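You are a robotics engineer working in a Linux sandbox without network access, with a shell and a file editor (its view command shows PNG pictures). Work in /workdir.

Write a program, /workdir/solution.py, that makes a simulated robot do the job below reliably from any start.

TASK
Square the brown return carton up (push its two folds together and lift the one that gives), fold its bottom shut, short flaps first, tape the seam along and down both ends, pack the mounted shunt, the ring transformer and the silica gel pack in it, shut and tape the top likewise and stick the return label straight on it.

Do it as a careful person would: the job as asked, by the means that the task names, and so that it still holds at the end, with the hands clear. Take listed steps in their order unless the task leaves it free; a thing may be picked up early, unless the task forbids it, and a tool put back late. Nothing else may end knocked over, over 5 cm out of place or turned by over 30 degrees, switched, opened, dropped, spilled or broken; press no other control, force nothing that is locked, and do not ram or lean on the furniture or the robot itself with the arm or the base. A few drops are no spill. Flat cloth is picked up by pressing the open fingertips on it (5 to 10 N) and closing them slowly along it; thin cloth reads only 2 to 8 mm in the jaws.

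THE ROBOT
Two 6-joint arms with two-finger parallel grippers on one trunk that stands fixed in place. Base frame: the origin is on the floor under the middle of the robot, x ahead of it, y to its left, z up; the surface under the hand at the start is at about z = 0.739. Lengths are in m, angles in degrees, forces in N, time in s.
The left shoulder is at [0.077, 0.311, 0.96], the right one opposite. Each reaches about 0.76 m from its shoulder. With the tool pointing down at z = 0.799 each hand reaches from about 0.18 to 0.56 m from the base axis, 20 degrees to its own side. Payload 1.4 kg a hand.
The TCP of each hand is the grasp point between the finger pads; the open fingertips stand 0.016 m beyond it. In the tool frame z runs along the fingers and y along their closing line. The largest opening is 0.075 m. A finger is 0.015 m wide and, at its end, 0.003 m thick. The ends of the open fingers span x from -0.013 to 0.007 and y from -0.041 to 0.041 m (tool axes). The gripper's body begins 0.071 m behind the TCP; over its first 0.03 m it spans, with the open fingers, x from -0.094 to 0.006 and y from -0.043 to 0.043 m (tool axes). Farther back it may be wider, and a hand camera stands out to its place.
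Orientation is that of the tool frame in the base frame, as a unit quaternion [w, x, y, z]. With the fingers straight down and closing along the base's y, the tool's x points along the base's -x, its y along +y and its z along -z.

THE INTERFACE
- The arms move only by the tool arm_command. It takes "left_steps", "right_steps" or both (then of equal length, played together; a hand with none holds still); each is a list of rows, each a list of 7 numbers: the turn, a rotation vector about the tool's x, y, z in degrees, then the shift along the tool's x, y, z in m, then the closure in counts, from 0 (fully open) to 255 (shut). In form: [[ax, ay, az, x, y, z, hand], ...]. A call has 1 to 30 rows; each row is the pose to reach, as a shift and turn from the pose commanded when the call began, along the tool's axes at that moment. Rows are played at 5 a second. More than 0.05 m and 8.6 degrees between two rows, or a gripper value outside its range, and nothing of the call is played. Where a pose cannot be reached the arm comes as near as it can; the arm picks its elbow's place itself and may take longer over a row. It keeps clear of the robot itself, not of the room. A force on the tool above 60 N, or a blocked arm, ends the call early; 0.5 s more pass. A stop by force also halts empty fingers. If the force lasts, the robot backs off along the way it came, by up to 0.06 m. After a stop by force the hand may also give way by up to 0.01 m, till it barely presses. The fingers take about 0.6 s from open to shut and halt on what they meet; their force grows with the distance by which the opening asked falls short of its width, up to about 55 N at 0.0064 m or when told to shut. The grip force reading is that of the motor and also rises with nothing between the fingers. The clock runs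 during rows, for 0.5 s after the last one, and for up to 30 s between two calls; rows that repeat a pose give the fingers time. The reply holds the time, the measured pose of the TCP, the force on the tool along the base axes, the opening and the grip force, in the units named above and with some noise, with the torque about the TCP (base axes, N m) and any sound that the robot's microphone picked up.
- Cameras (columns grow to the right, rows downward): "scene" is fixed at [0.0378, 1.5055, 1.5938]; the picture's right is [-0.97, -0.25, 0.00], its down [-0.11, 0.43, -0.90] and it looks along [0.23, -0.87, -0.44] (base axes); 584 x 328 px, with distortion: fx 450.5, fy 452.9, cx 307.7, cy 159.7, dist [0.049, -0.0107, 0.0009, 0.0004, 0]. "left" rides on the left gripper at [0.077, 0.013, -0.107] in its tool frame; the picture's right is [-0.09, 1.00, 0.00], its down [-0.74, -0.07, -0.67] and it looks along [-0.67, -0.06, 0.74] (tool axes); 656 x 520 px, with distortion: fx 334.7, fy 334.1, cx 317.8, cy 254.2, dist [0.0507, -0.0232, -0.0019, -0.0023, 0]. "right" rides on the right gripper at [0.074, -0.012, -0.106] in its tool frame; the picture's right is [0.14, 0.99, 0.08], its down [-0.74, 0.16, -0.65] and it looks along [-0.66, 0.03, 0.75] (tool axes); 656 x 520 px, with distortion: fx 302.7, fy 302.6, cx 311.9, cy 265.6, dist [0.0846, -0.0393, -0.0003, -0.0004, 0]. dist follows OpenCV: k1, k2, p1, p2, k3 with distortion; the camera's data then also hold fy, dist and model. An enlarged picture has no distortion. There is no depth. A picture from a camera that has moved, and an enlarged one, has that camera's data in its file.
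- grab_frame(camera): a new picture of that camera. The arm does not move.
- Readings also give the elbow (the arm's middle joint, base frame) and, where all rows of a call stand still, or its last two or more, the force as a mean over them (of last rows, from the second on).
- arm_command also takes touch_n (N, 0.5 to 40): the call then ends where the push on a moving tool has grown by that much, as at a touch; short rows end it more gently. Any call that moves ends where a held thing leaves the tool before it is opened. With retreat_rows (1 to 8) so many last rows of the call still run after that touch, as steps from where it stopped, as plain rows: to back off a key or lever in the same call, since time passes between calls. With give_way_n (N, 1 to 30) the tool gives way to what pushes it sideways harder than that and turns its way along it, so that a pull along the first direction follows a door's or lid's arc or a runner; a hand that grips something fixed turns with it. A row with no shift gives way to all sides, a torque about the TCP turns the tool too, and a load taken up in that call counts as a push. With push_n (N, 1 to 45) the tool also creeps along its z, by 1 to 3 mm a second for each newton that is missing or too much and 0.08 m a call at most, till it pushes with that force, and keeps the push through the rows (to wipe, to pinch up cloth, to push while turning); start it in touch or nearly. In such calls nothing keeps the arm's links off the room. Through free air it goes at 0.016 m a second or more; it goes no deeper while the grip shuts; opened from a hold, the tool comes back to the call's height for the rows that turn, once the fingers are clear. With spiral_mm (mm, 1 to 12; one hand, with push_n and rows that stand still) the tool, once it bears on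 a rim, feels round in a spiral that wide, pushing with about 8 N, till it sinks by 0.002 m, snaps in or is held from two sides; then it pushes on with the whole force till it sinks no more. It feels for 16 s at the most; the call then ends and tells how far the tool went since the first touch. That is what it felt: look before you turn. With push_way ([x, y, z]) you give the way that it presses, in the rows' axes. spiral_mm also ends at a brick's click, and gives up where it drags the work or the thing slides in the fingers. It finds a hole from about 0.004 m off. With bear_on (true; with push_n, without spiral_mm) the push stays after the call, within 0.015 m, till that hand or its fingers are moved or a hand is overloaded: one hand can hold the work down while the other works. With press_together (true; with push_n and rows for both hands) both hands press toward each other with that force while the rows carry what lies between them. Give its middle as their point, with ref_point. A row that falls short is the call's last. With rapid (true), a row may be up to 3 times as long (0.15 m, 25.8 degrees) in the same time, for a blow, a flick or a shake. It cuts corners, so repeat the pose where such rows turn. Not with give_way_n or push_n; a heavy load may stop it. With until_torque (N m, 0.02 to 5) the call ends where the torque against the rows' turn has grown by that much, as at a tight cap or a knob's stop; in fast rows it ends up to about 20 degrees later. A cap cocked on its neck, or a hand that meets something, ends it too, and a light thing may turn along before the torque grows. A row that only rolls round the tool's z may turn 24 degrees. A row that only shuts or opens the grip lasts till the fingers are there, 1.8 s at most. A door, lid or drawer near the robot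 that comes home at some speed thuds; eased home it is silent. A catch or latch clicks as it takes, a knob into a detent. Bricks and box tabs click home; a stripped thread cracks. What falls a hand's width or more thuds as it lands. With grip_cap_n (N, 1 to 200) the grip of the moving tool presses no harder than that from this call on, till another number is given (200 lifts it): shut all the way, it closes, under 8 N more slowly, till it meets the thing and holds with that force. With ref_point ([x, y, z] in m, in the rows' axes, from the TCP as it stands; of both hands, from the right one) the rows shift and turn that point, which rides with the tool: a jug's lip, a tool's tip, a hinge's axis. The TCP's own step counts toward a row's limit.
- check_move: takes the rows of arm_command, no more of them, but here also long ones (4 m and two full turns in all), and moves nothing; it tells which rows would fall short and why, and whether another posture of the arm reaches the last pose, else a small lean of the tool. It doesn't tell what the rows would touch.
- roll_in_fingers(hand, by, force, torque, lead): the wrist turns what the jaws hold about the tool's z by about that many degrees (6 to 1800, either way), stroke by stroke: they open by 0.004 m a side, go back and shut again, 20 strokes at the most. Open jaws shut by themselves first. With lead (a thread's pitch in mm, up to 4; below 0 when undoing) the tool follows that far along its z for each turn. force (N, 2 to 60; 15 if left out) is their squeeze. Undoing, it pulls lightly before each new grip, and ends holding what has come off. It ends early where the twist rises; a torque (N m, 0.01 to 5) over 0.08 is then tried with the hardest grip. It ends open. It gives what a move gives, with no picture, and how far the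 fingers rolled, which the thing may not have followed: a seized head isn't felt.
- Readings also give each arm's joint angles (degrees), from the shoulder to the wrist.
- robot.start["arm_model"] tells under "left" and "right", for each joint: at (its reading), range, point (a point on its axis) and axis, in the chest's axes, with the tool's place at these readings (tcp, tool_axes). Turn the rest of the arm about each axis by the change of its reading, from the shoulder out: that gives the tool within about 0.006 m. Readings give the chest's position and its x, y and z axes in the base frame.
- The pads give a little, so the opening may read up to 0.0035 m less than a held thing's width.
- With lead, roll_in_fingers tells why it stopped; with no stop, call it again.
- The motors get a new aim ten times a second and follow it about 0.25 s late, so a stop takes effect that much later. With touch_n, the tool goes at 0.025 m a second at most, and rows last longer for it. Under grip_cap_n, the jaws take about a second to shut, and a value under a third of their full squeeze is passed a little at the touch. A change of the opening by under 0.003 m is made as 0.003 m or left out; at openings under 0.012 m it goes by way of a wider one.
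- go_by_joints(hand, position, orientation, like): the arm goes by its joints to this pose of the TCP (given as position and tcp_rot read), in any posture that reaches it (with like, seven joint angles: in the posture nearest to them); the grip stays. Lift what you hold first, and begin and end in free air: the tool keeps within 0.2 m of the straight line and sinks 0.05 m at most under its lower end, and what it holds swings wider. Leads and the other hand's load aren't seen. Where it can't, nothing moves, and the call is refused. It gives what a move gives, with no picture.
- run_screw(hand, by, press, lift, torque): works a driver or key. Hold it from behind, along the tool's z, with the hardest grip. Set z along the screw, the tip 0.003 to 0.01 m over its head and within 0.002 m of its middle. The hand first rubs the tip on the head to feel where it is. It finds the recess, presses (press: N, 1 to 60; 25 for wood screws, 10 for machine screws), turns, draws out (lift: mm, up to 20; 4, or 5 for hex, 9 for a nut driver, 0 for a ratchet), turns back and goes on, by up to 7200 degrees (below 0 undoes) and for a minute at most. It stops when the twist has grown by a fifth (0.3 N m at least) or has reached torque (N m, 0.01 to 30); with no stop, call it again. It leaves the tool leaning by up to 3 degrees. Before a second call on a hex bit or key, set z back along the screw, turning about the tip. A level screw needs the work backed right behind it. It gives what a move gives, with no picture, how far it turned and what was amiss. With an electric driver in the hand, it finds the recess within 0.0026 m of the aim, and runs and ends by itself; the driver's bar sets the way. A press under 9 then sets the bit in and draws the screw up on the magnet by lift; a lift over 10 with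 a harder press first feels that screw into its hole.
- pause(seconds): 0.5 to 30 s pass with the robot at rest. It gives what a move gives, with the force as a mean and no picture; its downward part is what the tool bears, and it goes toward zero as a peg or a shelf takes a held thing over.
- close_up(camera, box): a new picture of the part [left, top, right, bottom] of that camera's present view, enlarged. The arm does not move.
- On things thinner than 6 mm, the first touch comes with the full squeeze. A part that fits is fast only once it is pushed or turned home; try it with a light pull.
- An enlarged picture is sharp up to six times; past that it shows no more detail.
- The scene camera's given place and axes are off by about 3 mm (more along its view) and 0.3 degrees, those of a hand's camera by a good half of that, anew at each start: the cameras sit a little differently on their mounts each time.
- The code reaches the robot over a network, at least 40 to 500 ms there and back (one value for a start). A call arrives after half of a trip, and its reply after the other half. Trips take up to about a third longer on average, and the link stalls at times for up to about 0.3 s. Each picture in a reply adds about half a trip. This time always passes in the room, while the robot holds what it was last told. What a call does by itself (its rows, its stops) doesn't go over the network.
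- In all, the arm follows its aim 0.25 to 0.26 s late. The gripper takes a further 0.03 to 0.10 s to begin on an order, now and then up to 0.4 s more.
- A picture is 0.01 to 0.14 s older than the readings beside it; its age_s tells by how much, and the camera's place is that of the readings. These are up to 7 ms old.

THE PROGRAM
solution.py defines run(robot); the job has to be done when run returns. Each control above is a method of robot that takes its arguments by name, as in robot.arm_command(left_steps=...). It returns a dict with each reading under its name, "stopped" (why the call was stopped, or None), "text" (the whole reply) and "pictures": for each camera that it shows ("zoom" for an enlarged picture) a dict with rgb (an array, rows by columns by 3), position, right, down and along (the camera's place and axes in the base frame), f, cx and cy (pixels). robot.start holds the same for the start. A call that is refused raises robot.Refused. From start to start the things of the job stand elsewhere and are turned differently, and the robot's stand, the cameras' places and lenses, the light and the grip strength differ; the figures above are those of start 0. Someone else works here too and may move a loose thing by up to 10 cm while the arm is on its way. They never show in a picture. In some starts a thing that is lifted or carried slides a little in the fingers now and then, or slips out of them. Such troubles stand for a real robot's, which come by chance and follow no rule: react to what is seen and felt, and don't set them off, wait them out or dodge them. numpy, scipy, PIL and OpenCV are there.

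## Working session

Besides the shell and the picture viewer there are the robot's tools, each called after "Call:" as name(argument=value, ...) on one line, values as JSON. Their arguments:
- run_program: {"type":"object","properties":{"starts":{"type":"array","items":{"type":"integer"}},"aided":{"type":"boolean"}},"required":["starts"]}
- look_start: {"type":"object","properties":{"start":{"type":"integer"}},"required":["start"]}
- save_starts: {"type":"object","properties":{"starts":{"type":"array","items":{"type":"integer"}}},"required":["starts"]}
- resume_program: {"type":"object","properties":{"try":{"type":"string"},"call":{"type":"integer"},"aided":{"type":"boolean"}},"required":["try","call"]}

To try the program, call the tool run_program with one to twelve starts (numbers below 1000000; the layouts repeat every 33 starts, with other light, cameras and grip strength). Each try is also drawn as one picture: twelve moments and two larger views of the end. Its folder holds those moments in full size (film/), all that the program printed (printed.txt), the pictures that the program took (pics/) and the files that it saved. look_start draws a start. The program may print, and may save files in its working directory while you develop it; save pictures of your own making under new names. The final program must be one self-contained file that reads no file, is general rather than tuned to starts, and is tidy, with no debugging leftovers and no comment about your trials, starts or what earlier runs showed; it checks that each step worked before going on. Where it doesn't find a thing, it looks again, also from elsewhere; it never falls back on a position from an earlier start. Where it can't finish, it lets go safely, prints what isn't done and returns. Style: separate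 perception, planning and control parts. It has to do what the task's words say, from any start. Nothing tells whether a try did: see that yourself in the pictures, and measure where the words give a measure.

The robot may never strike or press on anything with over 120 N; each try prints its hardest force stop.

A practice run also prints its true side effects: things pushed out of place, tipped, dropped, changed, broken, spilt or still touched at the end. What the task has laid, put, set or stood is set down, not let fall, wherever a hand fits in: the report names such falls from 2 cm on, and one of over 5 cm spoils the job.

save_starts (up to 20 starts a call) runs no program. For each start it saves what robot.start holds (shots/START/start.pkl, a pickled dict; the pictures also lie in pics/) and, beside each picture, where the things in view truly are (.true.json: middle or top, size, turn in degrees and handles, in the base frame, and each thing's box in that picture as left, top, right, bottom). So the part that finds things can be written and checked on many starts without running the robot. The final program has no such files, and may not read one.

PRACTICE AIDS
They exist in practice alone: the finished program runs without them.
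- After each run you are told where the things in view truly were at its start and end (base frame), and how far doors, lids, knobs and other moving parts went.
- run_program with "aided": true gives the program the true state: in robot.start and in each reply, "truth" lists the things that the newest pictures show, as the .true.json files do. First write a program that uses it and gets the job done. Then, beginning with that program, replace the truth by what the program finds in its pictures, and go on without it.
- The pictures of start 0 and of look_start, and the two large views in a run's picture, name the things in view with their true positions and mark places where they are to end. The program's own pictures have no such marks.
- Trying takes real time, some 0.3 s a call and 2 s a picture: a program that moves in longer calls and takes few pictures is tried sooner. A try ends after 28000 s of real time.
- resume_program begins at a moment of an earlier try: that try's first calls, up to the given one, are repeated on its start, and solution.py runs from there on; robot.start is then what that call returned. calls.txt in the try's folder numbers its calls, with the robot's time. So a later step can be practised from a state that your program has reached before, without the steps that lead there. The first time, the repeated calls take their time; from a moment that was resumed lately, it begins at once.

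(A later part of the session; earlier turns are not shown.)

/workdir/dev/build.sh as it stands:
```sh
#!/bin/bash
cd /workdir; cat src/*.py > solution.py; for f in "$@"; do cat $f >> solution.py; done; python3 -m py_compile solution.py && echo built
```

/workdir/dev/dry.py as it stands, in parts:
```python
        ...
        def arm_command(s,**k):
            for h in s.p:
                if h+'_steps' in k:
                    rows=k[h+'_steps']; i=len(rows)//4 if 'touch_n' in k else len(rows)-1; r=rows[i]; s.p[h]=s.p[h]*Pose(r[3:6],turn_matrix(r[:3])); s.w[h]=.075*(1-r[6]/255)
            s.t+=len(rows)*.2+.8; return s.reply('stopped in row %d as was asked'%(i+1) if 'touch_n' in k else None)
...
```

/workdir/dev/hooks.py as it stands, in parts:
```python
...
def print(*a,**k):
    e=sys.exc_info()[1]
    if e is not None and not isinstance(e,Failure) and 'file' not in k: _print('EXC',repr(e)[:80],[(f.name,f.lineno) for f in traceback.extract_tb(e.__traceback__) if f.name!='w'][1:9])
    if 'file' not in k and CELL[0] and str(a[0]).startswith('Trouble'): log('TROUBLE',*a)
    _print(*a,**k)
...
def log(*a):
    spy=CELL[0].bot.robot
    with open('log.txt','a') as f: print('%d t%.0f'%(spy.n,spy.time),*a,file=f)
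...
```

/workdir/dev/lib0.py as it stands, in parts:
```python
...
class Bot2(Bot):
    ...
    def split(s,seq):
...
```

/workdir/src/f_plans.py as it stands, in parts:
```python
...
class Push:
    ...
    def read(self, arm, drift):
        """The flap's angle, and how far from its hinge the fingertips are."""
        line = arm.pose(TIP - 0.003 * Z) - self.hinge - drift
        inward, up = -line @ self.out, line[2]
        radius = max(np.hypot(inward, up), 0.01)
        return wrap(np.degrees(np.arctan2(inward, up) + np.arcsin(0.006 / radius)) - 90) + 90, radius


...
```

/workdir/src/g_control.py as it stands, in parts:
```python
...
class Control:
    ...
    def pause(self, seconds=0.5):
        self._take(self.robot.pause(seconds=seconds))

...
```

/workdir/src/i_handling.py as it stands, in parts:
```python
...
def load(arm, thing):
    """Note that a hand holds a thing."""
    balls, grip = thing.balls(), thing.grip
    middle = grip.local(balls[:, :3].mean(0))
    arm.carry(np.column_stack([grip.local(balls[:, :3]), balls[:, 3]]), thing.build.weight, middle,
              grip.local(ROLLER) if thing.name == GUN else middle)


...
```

```bash
cd /workdir && sed -n 241,290p src/b_models.py; grep -n "SLOW_SQUEEZE" src/*.py; cat > dev/tsil.py <<'EOF'
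import pickle,glob,sys,re,numpy as np
for d in sorted(sum([glob.glob('/workdir/runs/'+g) for g in sys.argv[1:]],[])):
    try: L=pickle.load(open(d+'/log.pkl','rb'))
    except Exception as e: continue
    for i,(n,f,st,kw,o) in enumerate(L):
        if kw.get('grip_cap_n',200)<16 and 'left_steps' in kw:
            out=[]
            for m,f2,st2,kw2,o2 in L[i:i+14]:
                if m>n and 'grip_cap_n' in kw2: break
                if f2=='grab_frame': continue
                out.append('%s%.1f/%.1f%s%s'%(f2[0] if f2!='arm_command' else '',o2['left_grip_width']*1e3,o2['left_grip_force'],'!CRACK' if 'crack' in str(o2.get('heard','')) else '','!LEFT' if 'left the tool' in str(o2.get('stopped')) else ''))
            print(d[14:].replace('start',''),kw['grip_cap_n'],' '.join(out[:9]))
EOF
python3 dev/tsil.py '08[2-9]_*' '09*' | cut -c1-170
```

```text
def ring_of_balls(x, y, z, radius, ball):
    return [[x + radius * cosd(a), y + radius * sind(a), z, ball] for a in range(0, 360, 60)]


class Build:
    """A kind of loose thing: its boxes and balls, its weight, and where, how wide and how hard it is gripped."""

    def __init__(self, hand, boxes, balls=(), weight=0.0, spot=np.zeros(3), width=0.0, squeeze=200,
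                 turns=(0,), shifts=(0,)):
        self.boxes, self.balls = sum((Boxes.between(*b) for b in boxes), Boxes()), np.reshape(balls, (-1, 4))
        self.weight, self.spot, self.width, self.squeeze = weight, np.array(spot), width, squeeze
        self.hand, self.turns, self.shifts = hand, turns, shifts


BUILDS = {
    SHUNT: Build('left', [([-.0625, -.018, 0], [.0625, .018, .031])],
                 [[x, 0, .016, .019] for x in np.linspace(-.048, .048, 5)], 2.0, [0, 0, .003], .036, 40),
    RING: Build('left', [([-.028, -.028, 0], [.028, .028, .037]), ([-.019, .024, 0], [.019, .044, .037])],
                ring_of_balls(0, 0, .018, .01, .02) + [[0, .028, .018, .02]], 1.5, [0, 0, .011], .056, 30,
                turns=(50, 70, 90, 110, 130)),
    SILICA: Build('left', [([-.0425, -.026, 0], [.0425, .026, .028])],
                  [[x, y, .014, .016] for x in (-.028, 0, .028) for y in (-.012, .012)], 0.5, [0, 0, .006], .052, 5,
                  shifts=(0, -.02, .02)),
    GUN: Build('right', [([-.154, -.029, -.022], [-.02, -.006, .022]), ([-.02, -.046, -.029], [.088, .062, .029]),
                         ([.088, -.063, -.029], [.154, -.02, .027])],
               [[x, -.0175, 0, .024] for x in (-.135, -.1, -.065, -.03)] + ring_of_balls(.034, .008, 0, .028, .031)
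               + [[.105, -.04, 0, .027], [.135, -.045, 0, .027]], 4.2, [-.05, -.0175, -.0115], .022),
    LABEL: Build('right', [([-.06, -.04, -.075], [.06, .085, 0]), ([-.038, -.057, -.004], [.038, -.04, 0])],
                 [[x, y, -.03, .027] for x in (-.037, 0, .037) for y in (-.025, .02, .062)])}


class Thing:
    """A loose thing as it was last seen or put, and the face it showed. `grip` is the tool's pose on it while held."""

    def __init__(self, name, pose, scale=1.0, face=None):
        self.name, self.face, self.build, self.hand = name, face or name, BUILDS[name], BUILDS[name].hand
        self.pose, self.home, self.scale, self.grip, self.lost = pose, pose, scale, None, False

    def boxes(self):
        boxes = self.build.boxes
        return Boxes(boxes.C * self.scale, boxes.R, boxes.H * self.scale).at(self.pose)

    def balls(self):
        return self.build.balls * self.scale

    def width(self):
        return self.build.width * self.scale


src/g_control.py:4:SHUT, SLOW_SQUEEZE = 255, 8
src/g_control.py:241:            while squeeze < SLOW_SQUEEZE and arm.opening < before - 0.0005:
082_218 12 50.0/7.5!CRACK 50.0/7.3 50.0/7.0 50.0/7.6 50.0/7.0 50.0/7.0 50.0/7.3
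082_235 12 54.0/12.4 54.0/12.7 54.0/12.6 54.0/12.4 54.0/13.0 54.0/12.6
082_237 12 52.4/8.1 52.4/8.4 52.4/8.1 52.4/8.1 52.4/8.3 52.4/8.1 52.4/8.3
082_246 12 48.3/14.4 48.3/14.8 48.3/14.9 48.3/14.5 48.3/14.4
082_246 12 48.3/14.4 48.3/14.5 48.3/14.2 48.3/14.2 48.3/14.4 48.3/14.3 48.3/13.9
082_254 12 54.3/11.6 54.3/11.5 54.3/10.9 54.3/11.3 54.3/11.4 54.3/10.8 54.3/11.1
082_255 12 50.4/11.3 50.4/11.5 50.4/11.2 50.4/11.6 50.4/12.2 50.4/12.0
082_256 12 54.3/13.3 54.3/12.5 54.3/12.7 54.3/13.0 54.3/13.7 54.3/13.3 54.3/13.1 54.3/13.6
082_258 12 55.9/8.2 55.9/8.3 55.9/8.7 55.9/7.3 55.9/8.6 55.9/7.5
082_258 12 47.8/12.8 47.8/12.2 47.8/12.4 47.8/12.4 47.8/12.4 47.8/12.7 47.8/12.5
082_260 12 49.5/8.2 20.2/0.0!LEFT p0.4/0.1 0.4/0.2
082_260 12 49.1/14.3 49.1/14.4 49.1/13.9 48.8/13.5 48.8/13.7 48.8/14.1 49.1/13.0
082_261 12 48.3/10.9 48.0/9.8 48.0/10.2 48.0/10.9 48.0/10.1 48.0/10.5
082_261 12 48.0/9.2 48.0/9.4 48.0/9.7 48.0/9.5 48.0/9.7 48.0/9.6
082_262 12 54.1/11.2 54.1/11.5 54.1/11.4 54.1/10.9 54.1/11.4 54.1/11.1
082_262 12 54.1/11.4 54.1/11.5 54.1/12.0 54.1/11.5 54.1/11.9 54.1/11.7 54.1/11.7
083_161 7 49.0/4.5 p49.0/4.8 49.0/4.8 49.0/5.0 49.0/4.6 49.0/4.9
083_164 7 55.4/7.3 p55.0/7.4 55.0/6.8 55.0/7.4 55.0/7.0 55.0/6.9
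083_166 7 58.0/4.9 p58.0/5.0 36.6/0.1!LEFT p15.5/0.2 0.0/42.9
083_166 7 49.5/7.9 p49.5/8.1 49.5/8.0 49.5/7.8 49.5/7.8 49.5/8.0
083_186 7 57.6/4.5 p57.6/5.2 53.6/9.6 53.6/9.1 53.6/9.9 53.6/9.7 53.6/9.2
083_191 7 49.6/6.8 p49.6/6.8 49.6/6.9 49.6/7.1 49.6/6.8 49.6/6.8
083_193 7 48.6/8.7 p48.6/8.9 48.6/9.1 48.6/8.5 48.6/8.4 48.6/8.9
083_218 7 54.0/6.0 p54.0/5.7 54.0/4.9 54.0/5.6 54.0/5.5 54.0/5.9
083_237 7 52.4/8.7 p52.4/8.1 52.4/8.6 52.4/8.3 52.4/8.7 52.4/8.4
083_253 7 54.3/8.6 p54.3/7.8 54.3/8.5 54.3/8.0 54.3/8.1 54.3/8.1 54.3/8.6
084_264 7 51.0/8.2 p51.0/8.0 51.0/7.7 51.0/8.0 51.0/8.5 51.0/7.4 51.0/8.4 51.0/8.1
084_265 7 54.0/7.1 p54.0/7.3 51.2/7.7!LEFT p51.2/7.3 51.2/7.6 51.2/7.4 g51.2/7.6 51.2/7.4 51.2/7.8
084_265 7 49.3/8.0 p49.3/7.8 49.3/7.8 49.3/8.1 49.3/7.9 49.3/7.4 49.3/7.9
084_265 7 49.3/7.8 p49.3/7.7 49.3/7.7 49.3/7.2 49.3/7.4 49.3/7.5 49.3/6.8 49.3/8.0
084_266 7 53.9/7.9 p53.9/8.3 53.9/8.2 53.9/8.3 53.9/8.9 53.9/8.3 53.9/8.3
084_267 7 48.7/10.1 p48.7/10.6 48.7/10.0 48.7/9.6 48.7/10.4 48.7/9.9 48.7/10.2 48.7/9.2
084_268 7 61.7/8.7 p61.7/8.6 61.7/8.8 61.7/8.6 61.7/8.0 61.7/8.3 61.7/8.1
084_269 7 49.7/8.6 p49.7/9.2 49.7/9.4 49.7/8.9 49.7/9.1 49.7/9.2 49.7/8.6
084_270 7 52.5/9.0 p52.5/8.9 52.5/9.6 52.5/8.6 52.5/8.8 52.5/9.7 52.5/8.8 52.5/9.8
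084_271 7 52.9/5.7 p52.9/6.2 52.9/5.4 52.9/6.2 52.9/5.8 52.9/6.1 52.9/5.6 52.9/6.3
084_272 7 63.4/6.9 p63.4/6.9 63.4/6.7 63.4/7.0 63.4/6.9 63.0/6.9 63.0/6.4 63.0/6.2
084_273 7 62.6/7.8 p62.6/8.1 36.9/0.1!LEFT p9.6/0.0 0.0/33.8
084_273 7 63.9/4.7 p63.9/4.3 60.8/8.4!LEFT p60.8/8.3 60.8/8.2 60.8/8.3 g60.8/8.3 60.8/8.1 60.5/6.1
084_273 7 54.2/6.2 p54.2/6.2 54.2/6.1 54.2/6.2 54.2/6.2 54.2/5.7 54.2/6.8
084_273 7 53.6/5.2 p53.6/4.8 53.6/5.2 53.6/5.7 53.6/5.6 53.6/5.4 53.6/5.4 53.6/5.2
084_274 7 53.2/6.8 p53.2/6.5 53.2/7.4 53.2/7.1 53.2/6.9 53.2/6.8 53.2/6.9
084_274 7 53.2/7.2 p53.2/7.4 53.2/7.3 53.2/6.9 53.2/7.3 53.2/6.9 53.2/7.0 53.2/7.7
085_218 7 64.3/8.8 p64.3/8.2 p64.3/8.0
085_218 10 64.3/9.0 p64.3/8.4
085_218 12 64.3/8.3 p64.3/8.6
085_218 14 64.3/8.3 p64.3/8.5
085_285 7 60.7/9.0 p60.7/8.8 p60.7/8.7
085_285 10 60.7/8.3 p60.7/9.3
085_285 12 60.7/8.3 p60.7/8.8
085_285 14 60.7/8.4 p60.7/8.6
085_286 7 61.7/9.4 p61.7/9.3 p61.7/9.2
085_286 10 61.7/9.7 p61.7/9.3
085_286 12 61.7/9.0 p61.7/9.4
085_286 14 61.7/9.2 p61.7/9.5
085_287 7 63.4/6.7 p63.4/6.0 p63.4/6.4
085_287 10 63.4/6.4 p63.4/6.8
085_287 12 63.3/9.4 p63.3/9.2
085_287 14 62.9/14.4 p62.9/14.4
085_288 7 59.6/10.4 p59.6/9.4 p59.6/9.6
085_288 10 59.6/9.5 p59.6/9.4
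085_288 12 59.6/9.6 p59.6/9.9
085_288 14 59.6/9.4 p59.6/9.4
085_289 7 59.9/6.9 p59.9/6.7 p59.9/6.9
085_289 10 59.9/7.1 p59.9/6.5
085_289 12 59.4/8.8 p59.4/8.7
085_289 14 59.3/11.1 p59.3/11.0
085_290 7 0.5/0.0 p0.5/0.2 p0.5/0.0
085_290 10 0.5/0.0 p0.5/0.0
085_290 12 0.5/0.1 p0.5/0.1
085_290 14 0.5/0.0 p0.5/0.0
085_291 7 50.3/9.3 p50.3/9.5 p50.3/9.5
085_291 10 50.3/9.3 p50.3/9.2
085_291 12 50.3/9.5 p50.3/9.3
085_291 14 50.3/9.2 p50.3/9.2
086_275 7 47.4/5.7 p47.4/5.7
086_275 12 46.2/10.3 46.2/10.5 46.2/10.5 46.2/10.0 46.2/10.8 46.2/10.5 46.2/10.4
086_276 7 51.1/6.6 p51.1/6.6
086_276 12 50.8/8.5 50.8/9.2 50.8/9.2 50.8/9.5 50.8/9.1 50.8/9.2
086_276 7 51.1/6.4 p51.1/6.8
086_276 12 50.8/12.9 50.8/12.9 50.8/13.0 50.8/12.7 50.8/13.2 50.8/12.7
086_277 7 48.4/6.0 p48.4/6.5
086_277 12 48.3/9.8 48.3/10.0 48.3/10.0 48.3/9.8 48.3/10.0 48.3/9.9
086_277 7 48.4/6.2 p48.4/6.5
086_277 12 48.3/10.0 48.3/10.1 48.3/9.7 48.3/9.8 48.3/9.4 48.3/9.8
086_278 7 49.9/11.1 p49.9/11.2
086_278 12 49.9/11.0 49.9/10.6 49.9/11.3 49.9/11.3 49.9/10.4 49.9/11.3 49.9/11.3
086_279 7 48.4/8.2 p48.4/7.9
086_279 12 48.4/7.9 48.4/7.7 48.4/7.9 48.4/8.2 48.4/7.7
086_279 7 48.8/7.4 p48.8/7.8
086_279 12 48.8/7.7 48.8/7.7 48.8/7.4 48.8/7.5 48.8/7.8 48.8/7.2 48.8/6.8
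086_280 7 51.4/9.1 p51.4/9.4
086_280 12 51.4/9.4 51.4/9.4 51.4/9.2 51.4/9.0 51.4/9.2 51.4/8.6
086_282 7 52.2/6.8 p52.2/6.5
086_282 12 51.8/8.8 51.8/9.5 51.8/9.2 51.8/9.5 51.8/9.4 51.8/9.5
086_283 7 48.4/5.2 p48.4/5.8
086_283 12 42.2/9.3!CRACK 41.8/7.9 41.8/8.2 41.8/8.6 41.8/8.3 41.8/7.7 41.8/8.2
086_284 7 55.3/6.9 p55.3/6.8
086_284 12 54.9/14.1 54.9/13.6 54.9/13.4 54.9/13.9 54.9/14.1 54.9/13.4 54.9/13.5
086_285 7 55.0/5.3 p55.0/5.4
086_285 12 53.3/9.9 53.3/10.2 53.3/9.9 53.3/9.9 53.3/9.9 53.3/10.2
086_285 7 53.3/9.7 p53.3/10.4
086_285 12 53.3/9.9 53.3/9.5 53.3/10.5 53.3/10.2 53.3/10.0 53.3/10.0
086_290 7 49.7/9.2 p49.7/9.3
086_290 12 49.7/8.7 30.0/0.1!LEFT p0.3/0.1 0.3/0.0
086_290 7 49.7/9.3 p49.7/9.0
086_290 12 49.7/9.7 49.7/8.8 49.7/8.7 49.7/9.3 49.7/9.3
086_290 7 50.0/6.9 p50.0/6.6
086_290 12 49.7/9.9 49.7/9.5 49.7/9.6 49.7/9.6 49.7/10.1 49.7/9.7
087_290 5 50.0/6.8 p50.0/6.6 50.0/6.5 50.0/7.2 50.0/6.5 50.0/6.4 50.0/6.5
087_290 5 51.0/6.1 p51.0/5.7 50.8/4.1 50.8/4.6 50.8/4.0 50.8/3.8 50.8/4.5 50.8/4.3
087_292 5 48.9/6.4 p48.9/5.8 48.9/6.0 48.9/6.5 48.9/6.7 48.9/6.2 48.9/6.5 48.9/5.9 48.9/6.8
087_293 5 49.1/5.9 p49.1/6.7 48.6/5.2 48.6/4.9 48.6/5.7 48.6/4.1 48.6/4.9 48.6/5.4
087_294 5 48.3/5.7 p48.3/6.1 48.3/6.6 48.3/5.9 48.3/6.2 48.3/6.1 48.3/6.6 48.3/6.0
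087_295 5 55.1/5.9 p55.1/5.6 55.1/5.5 55.1/5.6 24.6/0.1!LEFT p0.8/0.0 0.8/0.1
087_295 5 55.4/7.4 p55.4/7.1 55.1/6.8 55.1/6.5 55.1/7.0 55.1/6.8 55.1/6.1 55.1/5.8
087_296 5 54.7/9.5 p54.7/9.9 54.7/9.5 54.7/9.6 54.7/9.6 54.9/7.4
087_296 5 55.1/7.4 p55.1/6.9 55.1/6.7 55.1/7.0 55.1/6.9 55.1/7.5 55.1/6.9
087_297 5 50.6/6.6 p50.6/6.8 50.6/7.3 50.6/6.9 50.6/7.1 50.6/7.2 50.6/6.5
087_298 5 49.6/8.3 p49.6/8.4 49.6/8.4 49.6/8.3 49.6/8.1 49.6/7.4 49.6/8.5 49.6/8.4
087_299 5 54.6/5.3 p54.6/4.3 54.6/5.3 54.6/5.1 54.6/5.1 54.6/4.9
087_299 5 54.4/6.8 p54.4/6.7 54.4/6.9 54.4/6.9 54.4/7.5 54.4/7.1 54.4/7.1 54.4/7.2
087_300 5 49.0/5.8 p49.0/5.6 49.0/5.2 49.0/5.7 49.0/5.8 49.0/4.8 49.0/5.3
087_301 5 54.8/4.0 p54.8/4.6 p54.8/3.9 54.8/4.0 54.8/5.2 54.8/4.8 54.8/4.9 54.8/4.7 54.8/4.7
087_301 5 54.8/6.0 p54.8/6.4 54.8/5.9 54.8/6.7 54.8/5.5 54.8/6.4 54.8/6.2 54.8/5.6 54.8/5.6
087_302 5 50.2/8.6 p50.2/8.9 50.2/8.2 50.2/8.2 50.2/8.5 50.2/9.0 50.2/8.5 50.2/8.7
088_297 5 50.6/7.5 p50.6/6.9 50.6/6.9 50.6/6.5 50.6/6.8 50.6/6.9 50.6/6.2
088_303 5 53.2/6.7 p53.2/6.8 53.2/7.2 53.2/6.7 53.2/7.1 53.2/7.2 53.2/7.5 53.2/7.4
088_304 5 52.5/6.7 p52.5/7.2 52.5/6.8 52.5/6.0 52.5/6.5 52.5/7.0 52.5/6.3 52.5/6.8
088_305 5 54.9/4.3 p54.9/4.2 54.9/4.1 54.9/4.1 54.9/3.7 54.9/4.4 54.9/3.5 54.9/3.9
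088_306 5 53.6/5.9 p53.6/5.2 53.6/5.4 53.6/5.6 53.6/5.0 53.6/5.2 53.6/5.5
088_306 5 53.2/9.0 p53.2/8.9 28.3/0.0!LEFT p0.0/21.3 0.0/21.9
088_306 5 53.2/9.0 p53.2/8.8 53.2/8.3 53.2/8.3 53.2/8.8 53.2/8.2 53.2/8.5 53.2/8.5
088_307 5 53.4/4.2 p53.4/4.6 53.4/4.3 53.4/4.7 53.4/4.3 53.4/4.0
088_307 5 53.0/6.5 p53.0/6.8 53.0/7.4 53.0/7.2 53.0/6.6 53.0/6.5 53.0/6.5 53.0/7.0
088_308 5 47.7/4.8 p47.7/4.7 47.7/4.6 47.7/4.7 47.7/5.0 47.7/4.4 47.7/4.4
088_309 5 51.5/5.0 p51.5/4.0 51.5/3.9 51.5/4.1 51.5/4.1 51.5/4.1 51.5/4.2
088_309 5 51.5/6.5 p51.5/5.9 51.5/6.3 51.5/6.5 51.5/6.3 51.5/6.5 51.5/6.6
088_310 5 47.5/5.3 p47.5/5.7 47.5/5.5 47.5/5.9 47.5/5.3 47.5/5.5
088_310 5 47.5/7.2 p47.5/6.4 47.5/6.8 47.5/6.3 47.5/6.7 47.5/6.5 47.5/5.9 47.5/6.6 47.5/6.5
088_311 5 50.2/6.2 p50.2/6.5 50.2/6.5 50.2/6.8 50.2/6.7 50.2/6.6 50.2/6.7 50.2/6.3
088_312 5 48.8/4.8 p48.8/4.7 48.8/4.4 48.8/4.5 48.8/4.7 48.8/4.8 48.8/4.8
088_312 5 48.4/8.0 p48.4/7.8 48.4/8.3 48.4/8.0 48.4/7.8 48.4/7.6 48.4/7.7 48.4/7.4 48.4/7.8
088_313 5 52.1/7.2 p52.1/6.6 52.1/7.1 52.1/6.9 52.1/6.8 52.1/7.5 52.1/7.1 52.1/7.1 52.1/7.4
091_162 5 48.0/6.4 p48.0/6.8 48.0/6.6 48.0/6.7 48.0/6.4 48.0/6.6 48.0/6.6 48.0/6.5
091_310 5 47.5/5.9 p47.5/5.6 47.5/5.5 47.5/5.9 47.5/6.4 47.5/5.3 47.5/6.1
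091_310 5 48.2/3.4 p48.2/3.2 47.8/6.2 47.8/6.2 47.8/5.9 47.8/5.8 47.8/5.5
091_314 5 49.8/8.4 p49.8/8.9 49.8/8.2 49.8/9.0 49.8/8.6 49.8/8.2 49.8/8.2
091_322 5 55.4/6.9 p55.4/7.6 55.4/7.5 55.4/7.4 55.4/7.8 55.4/6.6 55.4/7.5 55.4/7.2 55.4/7.0
091_326 5 49.0/4.8 p49.0/4.7 49.0/4.8 49.0/4.9 49.0/4.8 49.0/4.5 49.0/5.2 49.0/4.6
091_327 5 42.9/14.2!CRACK p42.9/6.3 42.9/6.1 42.9/6.6 42.9/6.4 42.9/6.6 42.9/6.2 42.9/6.7
091_328 5 54.7/5.0 p54.7/4.9 54.7/4.7 54.7/5.3 54.7/5.0 54.7/4.7 54.7/5.1
091_328 5 54.3/9.2 p54.3/9.1 54.3/8.8 54.3/9.0 54.3/9.6 54.3/9.3 54.3/9.3 54.3/9.0
091_329 5 55.2/6.9 p55.2/6.7 55.2/6.2 55.2/6.5 55.2/6.8 55.2/7.1 55.2/7.1 55.2/6.2
```

```bash
cd /workdir && python3 - <<'EOF'
import pickle
L=pickle.load(open('runs/091_start327/log.pkl','rb'))
for n,f,st,kw,o in L:
    if 486<=n<=492: print(n,f,st[-2:],{k:(v if 'steps' not in k else (len(v),v[-1][6])) for k,v in kw.items()},o['time'],o['left_grip_width'],o['left_grip_force'],o['left_force'],o['left_position'])
EOF
sed -n 486,492p runs/091_start327/calls.txt
cat > solution.py <<'EOF'
import numpy as np
def run(robot):
    def grip(v, cap, rows=3):
        return robot.arm_command(left_steps=[[0.0] * 6 + [v]] * rows, grip_cap_n=cap)
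    for cap in (1, 2, 3, 4, 5):
        out = []
        for k in range(16):
            t = grip(20 + 2 * (k % 8), 200)['time']
            a = grip(255, cap)
            b = robot.pause(seconds=0.5)
            crack = 'crack' in a['text'] + b['text']
            out.append('%.1f/%.1f%s' % (b['left_grip_width'] * 1e3, (a['left_grip_force'] + b['left_grip_force']) / 2, '!CRACK' * crack))
        print(cap, 'dt %.1f' % (a['time'] - t), ' '.join(out))
EOF
```

```text
486 arm_command ['move', '_play'] {'left_steps': (9, 0)} 1221.4 0.075 0.1 [0.2, 0.5, 2.0] [0.5403, 0.3808, 0.7633]
487 arm_command ['move', '_play'] {'left_steps': (2, 0)} 1222.5 0.075 0.1 [-1.3, 0.3, 1.8] [0.5398, 0.3816, 0.7627]
488 arm_command ['move', '_play'] {'left_steps': (2, 0)} 1223.7 0.075 0.1 [-2.5, 0.7, 1.6] [0.5399, 0.3815, 0.7627]
489 arm_command ['move', '_play'] {'left_steps': (2, 0)} 1224.8 0.075 0.2 [-0.8, 0.5, 2.1] [0.5399, 0.3818, 0.7628]
490 arm_command ['pick', 'grip'] {'left_steps': (3, 255), 'grip_cap_n': 5} 1228.5 0.0429 14.2 [1.0, -0.4, 1.8] [0.54, 0.3818, 0.7629]
491 pause ['grip', 'pause'] {'seconds': 0.5} 1229.8 0.0429 6.3 [-0.9, -0.1, 1.1] [0.5399, 0.382, 0.7628]
492 arm_command ['move', '_play'] {'left_steps': (8, 255)} 1232.1 0.0429 6.1 [1.0, 0.0, -3.2] [0.5391, 0.3817, 0.8272]
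486 1221.4 s arm_command
487 1222.5 s arm_command
488 1223.7 s arm_command
489 1224.8 s arm_command
490 1228.5 s arm_command
491 1229.8 s pause
492 1232.1 s arm_command
```

Call:
resume_program(try="091_start327", call=489)

```text
start 327: the program ran to its end; ended at 1726 s after 240 calls; force stops 0; side effects: ret gel broken; ret gel is still touched; picture: runs/092_start327/film.png
truly, at the start (base frame, m): brown return carton middle [0.405, 0.128, 0.743], turned -91.0 degrees; mounted shunt middle [0.519, 0.299, 0.757], turned -19.0 degrees; brown return carton inside top [0.355, 0.129, 0.82], turned -91.0 degrees; ring transformer middle [0.303, 0.291, 0.759], turned -113.0 degrees; silica gel pack middle [0.621, 0.395, 0.755], turned 84.0 degrees; return label middle [0.628, -0.374, 0.817], turned -86.0 degrees; brown return carton back bottom flap middle [0.309, -0.021, 0.752], turned to 0.0 degrees (shut 90.0, open 0.0); brown return carton right bottom flap middle [0.312, -0.056, 0.746], turned to -0.0 degrees (shut 90.0, open 0.0); brown return carton left bottom flap middle [0.316, 0.164, 0.75], turned to 0.0 degrees (shut 90.0, open 0.0); brown return carton back wall middle [0.403, -0.022, 0.752], turned to 178.0 degrees (shut 90.0, open 0.0); brown return carton front bottom flap middle [0.311, 0.129, 0.743], turned to 0.0 degrees (shut 90.0, open 0.0); brown return carton left wall middle [0.406, 0.163, 0.75], turned to 2.0 degrees (shut 90.0, open 0.0); brown return carton back top flap middle [0.497, -0.023, 0.752], turned to 0.0 degrees (shut 90.0, open 0.0); brown return carton left top flap middle [0.496, 0.162, 0.75], turned to 0.0 degrees (shut 90.0, open 0.0); brown return carton front top flap middle [0.499, 0.127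, 0.743], turned to 0.0 degrees (shut 90.0, open 0.0); red tape gun middle [0.408, -0.283, 0.771], turned 18.0 degrees
truly, at the end (base frame, m): brown return carton middle [0.479, -0.015, 0.799], turned -129.0 degrees; mounted shunt middle [0.457, 0.016, 0.765], turned -123.0 degrees; brown return carton inside top [0.419, 0.033, 0.749], turned -129.0 degrees; ring transformer middle [0.377, -0.019, 0.767], turned -39.0 degrees; silica gel pack middle [0.538, 0.363, 0.755], turned 88.0 degrees; return label middle [0.628, -0.374, 0.817], turned -86.0 degrees; brown return carton right top flap middle [0.348, -0.057, 0.889], turned to 1.2 degrees (shut 90.0, open 0.0); brown return carton left wall middle [0.487, 0.117, 0.799], turned to 87.5 degrees (shut 90.0, open 0.0); brown return carton front top flap middle [0.479, -0.015, 0.893], turned to 0.3 degrees (shut 90.0, open 0.0); brown return carton left top flap middle [0.487, 0.118, 0.889], turned to -0.1 degrees (shut 90.0, open 0.0); brown return carton left bottom flap middle [0.464, 0.087, 0.747], turned to 90.0 degrees (shut 90.0, open 0.0); brown return carton right wall middle [0.347, -0.057, 0.799], turned to 87.5 degrees (shut 90.0, open 0.0); brown return carton back top flap middle [0.355, 0.075, 0.893], turned to 0.1 degrees (shut 90.0, open 0.0); leaflet middle [0.733, 0.086, 0.874], turned -86.0 degrees; brown return carton back wall middle [0.355, 0.075, 0.799], turned to 92.5 degrees (shut 90.0, open 0.0); brown return carton back bottom flap middle [0.385, 0.052, 0.744], turned to 90.3 degrees (shut 90.0, open 0.0)
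truly, parts that move: brown return carton back bottom flap turns from 90 (shut) to 0 (open) degrees: 0 at the start, -5.3 to 90.4 on the way, 90.3 at the end; brown return carton right bottom flap turns from 90 (shut) to 0 (open) degrees: -0 at the start, -0.6 to 154.8 on the way, 90 at the end; brown return carton left bottom flap turns from 90 (shut) to 0 (open) degrees: 0 at the start, 0 to 160.3 on the way, 90 at the end; brown return carton back wall turns from 90 (shut) to 0 (open) degrees: 178 at the start, 45 to 178 on the way, 92.5 at the end; brown return carton front bottom flap turns from 90 (shut) to 0 (open) degrees: 0 at the start, -2.8 to 90.5 on the way, 90.3 at the end; brown return carton left wall turns from 90 (shut) to 0 (open) degrees: 2 at the start, 2 to 135 on the way, 87.5 at the end; brown return carton back top flap turns from 90 (shut) to 0 (open) degrees: 0 at the start, -0.1 to 1.2 on the way, 0.1 at the end; brown return carton left top flap turns from 90 (shut) to 0 (open) degrees: 0 at the start, -4.6 to 2.5 on the way, -0.1 at the end
1 dt 3.7 48.3/1.1 47.9/3.1 45.2/5.2 42.8/3.9!CRACK 43.3/1.7 42.9/3.1 42.9/4.1 43.1/1.8 42.4/4.1 41.8/4.3 41.8/4.4 41.2/4.5 40.9/4.8 40.5/4.8 40.1/5.0 39.7/5.2
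2 dt 3.2 39.7/5.2 39.7/5.0 40.3/2.1 39.5/5.3 40.1/2.2 39.7/3.8 39.7/4.2 39.3/5.3 39.7/1.9 39.5/3.5 39.9/1.7 39.1/5.3 39.0/5.6 39.3/1.9 39.1/4.1 39.1/4.6
3 dt 3.2 39.5/1.6 39.3/3.1 39.1/4.3 39.0/5.8 38.8/5.8 39.1/2.0 39.0/3.4 38.6/5.8 39.1/2.0 39.0/3.2 38.8/4.1 38.8/4.7 38.6/6.0 38.4/5.8 39.0/2.2 38.6/4.0
4 dt 3.7 38.4/6.2 38.4/6.2 38.4/6.2 38.4/5.6 38.4/6.3 38.2/6.8 38.2/6.3 38.2/6.5 38.2/6.5 38.2/6.5 38.2/6.1 38.2/5.0 38.2/4.8 38.2/5.9 38.2/6.3 38.2/6.0
5 dt 3.7 38.2/5.7 38.0/6.8 38.0/6.7 38.2/4.8 38.2/5.2 37.8/7.6 37.8/8.8 38.0/6.4 38.0/6.0 38.0/6.2 38.2/5.5 38.2/4.9 38.2/5.1 37.8/7.6 38.0/6.5 37.8/6.5
```

```bash
cd /workdir && cat > /tmp/geo.py <<'EOF'
import pickle,glob,sys,re,numpy as np
from scipy.spatial.transform import Rotation as Ro
for g in '082_start218 086_start283 091_start327 091_start162 086_start275 086_start285 087_start293 082_start261 082_start246 086_start284 082_start260 082_start256 082_start235 086_start276'.split():
    d='/workdir/runs/'+g; L=pickle.load(open(d+'/log.pkl','rb')); txt=open(d+'/log.txt').read().split('\n')
    tz=[float(re.findall(r'[-\d.]+',l.split('DESK')[1])[2]) for l in txt if 'DESK' in l][-1]
    for i,(n,f,st,kw,o) in enumerate(L):
        if kw.get('grip_cap_n',200)<16 and 'left_steps' in kw:
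            q=o['left_tcp_rot']; R=Ro.from_quat([*q[1:],q[0]]).as_matrix(); p=np.array(o['left_position'])
            gl=[l for l in txt if 'silica' in l and ('GLANCE' in l or 'FIND' in l) and 'None' not in l and int(l.split()[0])<n][-1]
            v=[float(x) for x in re.findall(r'[-\d.]+',gl.split(']',1)[1])[:3]]; a=np.radians(v[2]); tip=p+.016*R[:,2]
            print(g,kw['grip_cap_n'],'%.1f/%.1f'%(o['left_grip_width']*1e3,o['left_grip_force']),o.get('heard',''),'lean %.0f roll %.0f tipz %.0f along %.0f'%(np.degrees(np.arcsin(R[2,0])),np.degrees(np.arcsin(R[2,1])),(tip[2]-tz)*1e3,1e3*(tip[:2]-v[:2])@[np.cos(a),np.sin(a)]))
EOF
python3 /tmp/geo.py
cat > solution.py <<'EOF'
import numpy as np
from scipy.spatial.transform import Rotation as Ro
DZ = 0.0
def run(robot):
    q = robot.start['left_tcp_rot']; R = Ro.from_quat([*q[1:], q[0]]).as_matrix()
    if DZ:
        r = robot.arm_command(left_steps=[[0, 0, 0, *map(float, R.T @ [0, 0, DZ]), 0]] * 3); print(r['left_position'])
    out = []
    for v in range(84, 104):
        t = robot.arm_command(left_steps=[[0.0] * 6 + [v - 14]] * 2, grip_cap_n=30)['time']
        a = robot.arm_command(left_steps=[[0.0] * 6 + [v]] * 3)
        b = robot.pause(seconds=1.0)
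        out.append('%d(%.1f): %.1f/%.1f,%.1f%s' % (v, 75 - 75 * v / 255, b['left_grip_width'] * 1e3, a['left_grip_force'], b['left_grip_force'], '!CRACK' * ('crack' in a['text'] + b['text'])))
    print('dt %.1f' % (a['time'] - t), ' | '.join(out))
EOF
```

```text
082_start218 12 50.0/7.5 crack lean 5 roll -0 tipz 2 along 19
086_start283 7 48.4/5.2  lean 3 roll -4 tipz 7 along -18
086_start283 12 42.2/9.3 crack lean 3 roll -4 tipz 7 along -18
091_start327 5 42.9/14.2 crack lean 5 roll -2 tipz 11 along 21
091_start162 5 48.0/6.4  lean 6 roll -2 tipz 9 along 20
086_start275 7 47.4/5.7  lean 3 roll -1 tipz 7 along -25
086_start275 12 46.2/10.3  lean 3 roll -1 tipz 7 along -25
086_start285 7 55.0/5.3  lean -43 roll -2 tipz 9 along -5
086_start285 12 53.3/9.9  lean -43 roll -2 tipz 9 along -5
086_start285 7 53.3/9.7  lean 6 roll 2 tipz 10 along 19
086_start285 12 53.3/9.9  lean 6 roll 2 tipz 10 along 19
087_start293 5 49.1/5.9  lean 9 roll 1 tipz 8 along -27
082_start261 12 48.3/10.9  lean -45 roll 1 tipz 10 along 17
082_start261 12 48.0/9.2  lean 4 roll 2 tipz 6 along 22
082_start246 12 48.3/14.4  lean -12 roll 0 tipz 7 along 16
082_start246 12 48.3/14.4  lean 5 roll 4 tipz 10 along 14
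086_start284 7 55.3/6.9  lean 5 roll -0 tipz 3 along -22
086_start284 12 54.9/14.1  lean 5 roll -0 tipz 3 along -22
082_start260 12 49.5/8.2  lean 9 roll 1 tipz 3 along -26
082_start260 12 49.1/14.3  lean 9 roll 1 tipz 7 along -27
082_start256 12 54.3/13.3  lean 8 roll 1 tipz 8 along 23
082_start235 12 54.0/12.4  lean 24 roll 5 tipz 12 along 12
086_start276 7 51.1/6.6  lean -25 roll -1 tipz 6 along 1
086_start276 12 50.8/8.5  lean -25 roll -1 tipz 6 along 1
086_start276 7 51.1/6.4  lean 5 roll -1 tipz 3 along -16
086_start276 12 50.8/12.9  lean 5 roll -1 tipz 3 along -16
```

Call:
resume_program(try="091_start327", call=489)

```text
start 327: the program ran to its end; ended at 1315 s after 60 calls; force stops 0; side effects: ret gel broken; picture: runs/093_start327/film.png
truly, at the start (base frame, m): brown return carton middle [0.405, 0.128, 0.743], turned -91.0 degrees; mounted shunt middle [0.519, 0.299, 0.757], turned -19.0 degrees; brown return carton inside top [0.355, 0.129, 0.82], turned -91.0 degrees; ring transformer middle [0.303, 0.291, 0.759], turned -113.0 degrees; silica gel pack middle [0.621, 0.395, 0.755], turned 84.0 degrees; return label middle [0.628, -0.374, 0.817], turned -86.0 degrees; brown return carton back bottom flap middle [0.309, -0.021, 0.752], turned to 0.0 degrees (shut 90.0, open 0.0); brown return carton right bottom flap middle [0.312, -0.056, 0.746], turned to -0.0 degrees (shut 90.0, open 0.0); brown return carton left bottom flap middle [0.316, 0.164, 0.75], turned to 0.0 degrees (shut 90.0, open 0.0); brown return carton back wall middle [0.403, -0.022, 0.752], turned to 178.0 degrees (shut 90.0, open 0.0); brown return carton front bottom flap middle [0.311, 0.129, 0.743], turned to 0.0 degrees (shut 90.0, open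 0.0); brown return carton left wall middle [0.406, 0.163, 0.75], turned to 2.0 degrees (shut 90.0, open 0.0); brown return carton back top flap middle [0.497, -0.023, 0.752], turned to 0.0 degrees (shut 90.0, open 0.0); brown return carton left top flap middle [0.496, 0.162, 0.75], turned to 0.0 degrees (shut 90.0, open 0.0); brown return carton front top flap middle [0.499, 0.127, 0.743], turned to 0.0 degrees (shut 90.0, open 0.0); red tape gun middle [0.408, -0.283, 0.771], turned 18.0 degrees
truly, at the end (base frame, m): brown return carton middle [0.479, -0.015, 0.799], turned -129.0 degrees; silica gel pack middle [0.539, 0.364, 0.755], turned 88.0 degrees; brown return carton right top flap middle [0.348, -0.057, 0.889], turned to 1.2 degrees (shut 90.0, open 0.0); brown return carton left wall middle [0.487, 0.117, 0.799], turned to 87.5 degrees (shut 90.0, open 0.0); brown return carton front top flap middle [0.479, -0.015, 0.893], turned to 0.3 degrees (shut 90.0, open 0.0); brown return carton left top flap middle [0.487, 0.118, 0.889], turned to -0.1 degrees (shut 90.0, open 0.0); brown return carton left bottom flap middle [0.464, 0.087, 0.747], turned to 90.0 degrees (shut 90.0, open 0.0); brown return carton right wall middle [0.347, -0.057, 0.799], turned to 87.5 degrees (shut 90.0, open 0.0); brown return carton back top flap middle [0.355, 0.075, 0.893], turned to 0.1 degrees (shut 90.0, open 0.0); leaflet middle [0.733, 0.086, 0.874], turned -86.0 degrees; brown return carton back wall middle [0.355, 0.075, 0.799], turned to 92.5 degrees (shut 90.0, open 0.0); brown return carton back bottom flap middle [0.385, 0.052, 0.744], turned to 90.3 degrees (shut 90.0, open 0.0); red tape gun middle [0.33, -0.339, 0.771], turned -77.0 degrees; brown return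 carton front bottom flap middle [0.449, 0.008, 0.744], turned to 90.3 degrees (shut 90.0, open 0.0)
truly, parts that move: brown return carton back bottom flap turns from 90 (shut) to 0 (open) degrees: 0 at the start, 0 to 90.3 on the way, 90.3 at the end; brown return carton right bottom flap turns from 90 (shut) to 0 (open) degrees: -0 at the start, -0 to -0 on the way, -0 at the end; brown return carton left bottom flap turns from 90 (shut) to 0 (open) degrees: 0 at the start, 0 to 90 on the way, 90 at the end; brown return carton back wall turns from 90 (shut) to 0 (open) degrees: 178 at the start, 92.5 to 178 on the way, 92.5 at the end; brown return carton front bottom flap turns from 90 (shut) to 0 (open) degrees: 0 at the start, 0 to 90.3 on the way, 90.3 at the end; brown return carton left wall turns from 90 (shut) to 0 (open) degrees: 2 at the start, 2 to 87.5 on the way, 87.5 at the end; brown return carton back top flap turns from 90 (shut) to 0 (open) degrees: 0 at the start, 0 to 0.1 on the way, 0.1 at the end; brown return carton left top flap turns from 90 (shut) to 0 (open) degrees: 0 at the start, -0.1 to 0 on the way, -0.1 at the end
dt 1.6 84(50.3): 50.2/0.1,0.0 | 85(50.0): 50.2/0.1,0.3 | 86(49.7): 50.2/0.0,0.1 | 87(49.4): 49.0/0.1,0.1 | 88(49.1): 49.0/0.1,0.0 | 89(48.8): 49.0/0.0,0.0 | 90(48.5): 48.3/1.4,0.8 | 91(48.2): 48.5/1.0,0.9 | 92(47.9): 47.1/8.1,8.6 | 93(47.6): 47.9/3.4,3.3 | 94(47.4): 47.7/4.7,4.5 | 95(47.1): 47.7/5.0,5.0 | 96(46.8): 46.7/0.0,0.0!CRACK | 97(46.5): 46.7/0.1,0.0 | 98(46.2): 45.8/0.1,0.0 | 99(45.9): 45.8/0.1,0.1 | 100(45.6): 45.8/0.1,0.1 | 101(45.3): 45.8/0.1,0.0 | 102(45.0): 44.6/0.1,0.0 | 103(44.7): 44.6/0.1,0.1
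```

```bash
cd /workdir && cat > solution.py <<'EOF'
import numpy as np
def run(robot):
    def grip(v, n, **k):
        return robot.arm_command(left_steps=[[0.0] * 6 + [v]] * n, **k)
    out = []
    grip(0, 1, grip_cap_n=5)
    for v in range(72, 100):
        o = grip(v - 14, 1)
        a = grip(v, 1)
        b = robot.pause(seconds=1.0)
        out.append('%d(%.1f): %.1f,%.1f/%.1f,%.1f%s' % (v, 75 - 75 * v / 255, a['left_grip_width'] * 1e3, b['left_grip_width'] * 1e3, a['left_grip_force'], b['left_grip_force'], '!CRACK' * ('crack' in o['text'] + a['text'] + b['text'])))
    print('dt %.1f' % (a['time'] - o['time']), ' | '.join(out))
    print(a['text'][-600:])
EOF
```

```text
(no output)
```

Call:
resume_program(try="091_start327", call=489)

```text
start 327: the program ran to its end; ended at 1344 s after 85 calls; force stops 0; side effects: ret gel broken; picture: runs/094_start327/film.png
truly, at the start (base frame, m): brown return carton middle [0.405, 0.128, 0.743], turned -91.0 degrees; mounted shunt middle [0.519, 0.299, 0.757], turned -19.0 degrees; brown return carton inside top [0.355, 0.129, 0.82], turned -91.0 degrees; ring transformer middle [0.303, 0.291, 0.759], turned -113.0 degrees; silica gel pack middle [0.621, 0.395, 0.755], turned 84.0 degrees; return label middle [0.628, -0.374, 0.817], turned -86.0 degrees; brown return carton back bottom flap middle [0.309, -0.021, 0.752], turned to 0.0 degrees (shut 90.0, open 0.0); brown return carton right bottom flap middle [0.312, -0.056, 0.746], turned to -0.0 degrees (shut 90.0, open 0.0); brown return carton left bottom flap middle [0.316, 0.164, 0.75], turned to 0.0 degrees (shut 90.0, open 0.0); brown return carton back wall middle [0.403, -0.022, 0.752], turned to 178.0 degrees (shut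 90.0, open 0.0); brown return carton front bottom flap middle [0.311, 0.129, 0.743], turned to 0.0 degrees (shut 90.0, open 0.0); brown return carton left wall middle [0.406, 0.163, 0.75], turned to 2.0 degrees (shut 90.0, open 0.0); brown return carton back top flap middle [0.497, -0.023, 0.752], turned to 0.0 degrees (shut 90.0, open 0.0); brown return carton left top flap middle [0.496, 0.162, 0.75], turned to 0.0 degrees (shut 90.0, open 0.0); brown return carton front top flap middle [0.499, 0.127, 0.743], turned to 0.0 degrees (shut 90.0, open 0.0); red tape gun middle [0.408, -0.283, 0.771], turned 18.0 degrees
truly, at the end (base frame, m): brown return carton middle [0.479, -0.015, 0.799], turned -129.0 degrees; silica gel pack middle [0.539, 0.364, 0.755], turned 88.0 degrees; brown return carton right top flap middle [0.348, -0.057, 0.889], turned to 1.2 degrees (shut 90.0, open 0.0); brown return carton left wall middle [0.487, 0.117, 0.799], turned to 87.5 degrees (shut 90.0, open 0.0); brown return carton front top flap middle [0.479, -0.015, 0.893], turned to 0.3 degrees (shut 90.0, open 0.0); brown return carton left top flap middle [0.487, 0.118, 0.889], turned to -0.1 degrees (shut 90.0, open 0.0); brown return carton left bottom flap middle [0.464, 0.087, 0.747], turned to 90.0 degrees (shut 90.0, open 0.0); brown return carton right wall middle [0.347, -0.057, 0.799], turned to 87.5 degrees (shut 90.0, open 0.0); brown return carton back top flap middle [0.355, 0.075, 0.893], turned to 0.1 degrees (shut 90.0, open 0.0); leaflet middle [0.733, 0.086, 0.874], turned -86.0 degrees; brown return carton back wall middle [0.355, 0.075, 0.799], turned to 92.5 degrees (shut 90.0, open 0.0); brown return carton back bottom flap middle [0.385, 0.052, 0.744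], turned to 90.3 degrees (shut 90.0, open 0.0); red tape gun middle [0.33, -0.339, 0.771], turned -77.0 degrees; brown return carton front bottom flap middle [0.449, 0.008, 0.744], turned to 90.3 degrees (shut 90.0, open 0.0)
truly, parts that move: brown return carton back bottom flap turns from 90 (shut) to 0 (open) degrees: 0 at the start, 0 to 90.3 on the way, 90.3 at the end; brown return carton right bottom flap turns from 90 (shut) to 0 (open) degrees: -0 at the start, -0 to -0 on the way, -0 at the end; brown return carton left bottom flap turns from 90 (shut) to 0 (open) degrees: 0 at the start, 0 to 90 on the way, 90 at the end; brown return carton back wall turns from 90 (shut) to 0 (open) degrees: 178 at the start, 92.5 to 178 on the way, 92.5 at the end; brown return carton front bottom flap turns from 90 (shut) to 0 (open) degrees: 0 at the start, 0 to 90.3 on the way, 90.3 at the end; brown return carton left wall turns from 90 (shut) to 0 (open) degrees: 2 at the start, 2 to 87.5 on the way, 87.5 at the end; brown return carton back top flap turns from 90 (shut) to 0 (open) degrees: 0 at the start, 0 to 0.1 on the way, 0.1 at the end; brown return carton left top flap turns from 90 (shut) to 0 (open) degrees: 0 at the start, -0.1 to 0 on the way, -0.1 at the end
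dt 1.1 72(53.8): 53.0,53.0/0.0,0.1 | 73(53.5): 54.9,54.9/0.3,0.1 | 74(53.2): 52.1,52.1/0.1,0.0 | 75(52.9): 54.0,54.0/0.1,0.0 | 76(52.6): 53.0,53.0/0.0,0.0 | 77(52.4): 53.0,53.0/0.0,0.0 | 78(52.1): 53.0,53.0/0.1,0.0 | 79(51.8): 52.1,52.1/0.1,0.0 | 80(51.5): 50.2,50.2/0.1,0.0 | 81(51.2): 52.1,52.1/0.0,0.1 | 82(50.9): 52.1,52.1/0.1,0.1 | 83(50.6): 49.2,49.2/0.1,0.1 | 84(50.3): 51.1,51.1/0.1,0.0 | 85(50.0): 51.1,51.1/0.1,0.0 | 86(49.7): 48.5,48.5/0.1,0.7 | 87(49.4): 49.4,49.4/0.1,0.1 | 88(49.1): 48.1,48.1/2.5,2.2 | 89(48.8): 50.2,50.2/0.1,0.0 | 90(48.5): 49.0,49.0/0.0,0.0 | 91(48.2): 48.3,48.3/1.3,1.3 | 92(47.9): 49.2,49.2/0.2,0.1 | 93(47.6): 47.5,47.5/6.1,6.2 | 94(47.4): 47.9,47.9/0.0,0.1!CRACK | 95(47.1): 46.7,46.7/0.0,0.1 | 96(46.8): 47.9,47.9/0.0,0.0 | 97(46.5): 45.0,45.0/0.1,0.1 | 98(46.2): 46.2,46.2/0.1,0.0 | 99(45.9): 46.2,46.2/0.1,0.1
1
left_joint angles: [-2.6, 60.3, 0.0, 65.1, 55.7, 95.7, -94.7]
left_elbow: [0.3091, 0.311, 1.0912]
right_position: [0.341, -0.1675, 1.0878]
right_tcp_rot: [0.2, -0.25, 0.887, 0.332]
right_force: [-3.6, -0.8, -3.0]
right_mean force: [-3.07, -0.84, -2.75]
right_moment: [-0.06, 0.02, 0.0]
right_grip_width: 0.0749
right_grip_force: 0.0
right_joint angles: [6.3, -0.2, 0.0, 87.3, 72.4, 48.3, -17.4]
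right_elbow: [0.079, -0.2979, 1.224]
left joints allow a turn about the tool's z of: [20.0, -220.0]
chest position: [0.0002, -0.0001, 0.96]
chest axes: [[1.0, 0.0, 0.0], [0.0, 1.0, 0.0], [0.0, 0.0, 1.0]]
```

```bash
cd /workdir && cat > solution.py <<'EOF'
import numpy as np
def run(robot):
    out = []
    def note(tag, r):
        if 'crack' in r['text']:
            out.append('!CRACK in ' + tag)
        return r
    def grip(tag, v, n, **k):
        return note(tag, robot.arm_command(left_steps=[[0.0] * 6 + [v]] * n, **k))
    for cycle in range(14):
        out.clear()
        for v in range(88, 100):
            grip('open', v - 16 - cycle % 3, 1, grip_cap_n=8)
            a = grip('close', v, 1)
            out.append('%d:%.1f/%.1f' % (v, a['left_grip_width'] * 1e3, a['left_grip_force']))
            if a['left_grip_force'] > 2.5:
                break
        a = grip('shut', 255, 3, grip_cap_n=3)
        b = note('pause', robot.pause(seconds=2.0))
        print(' '.join(out), 'shut %.1f/%.1f %.1f/%.1f' % (a['left_grip_width'] * 1e3, a['left_grip_force'], b['left_grip_width'] * 1e3, b['left_grip_force']))
        if b['left_grip_width'] < 0.045:
            break
EOF
```

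```text
(no output)
```

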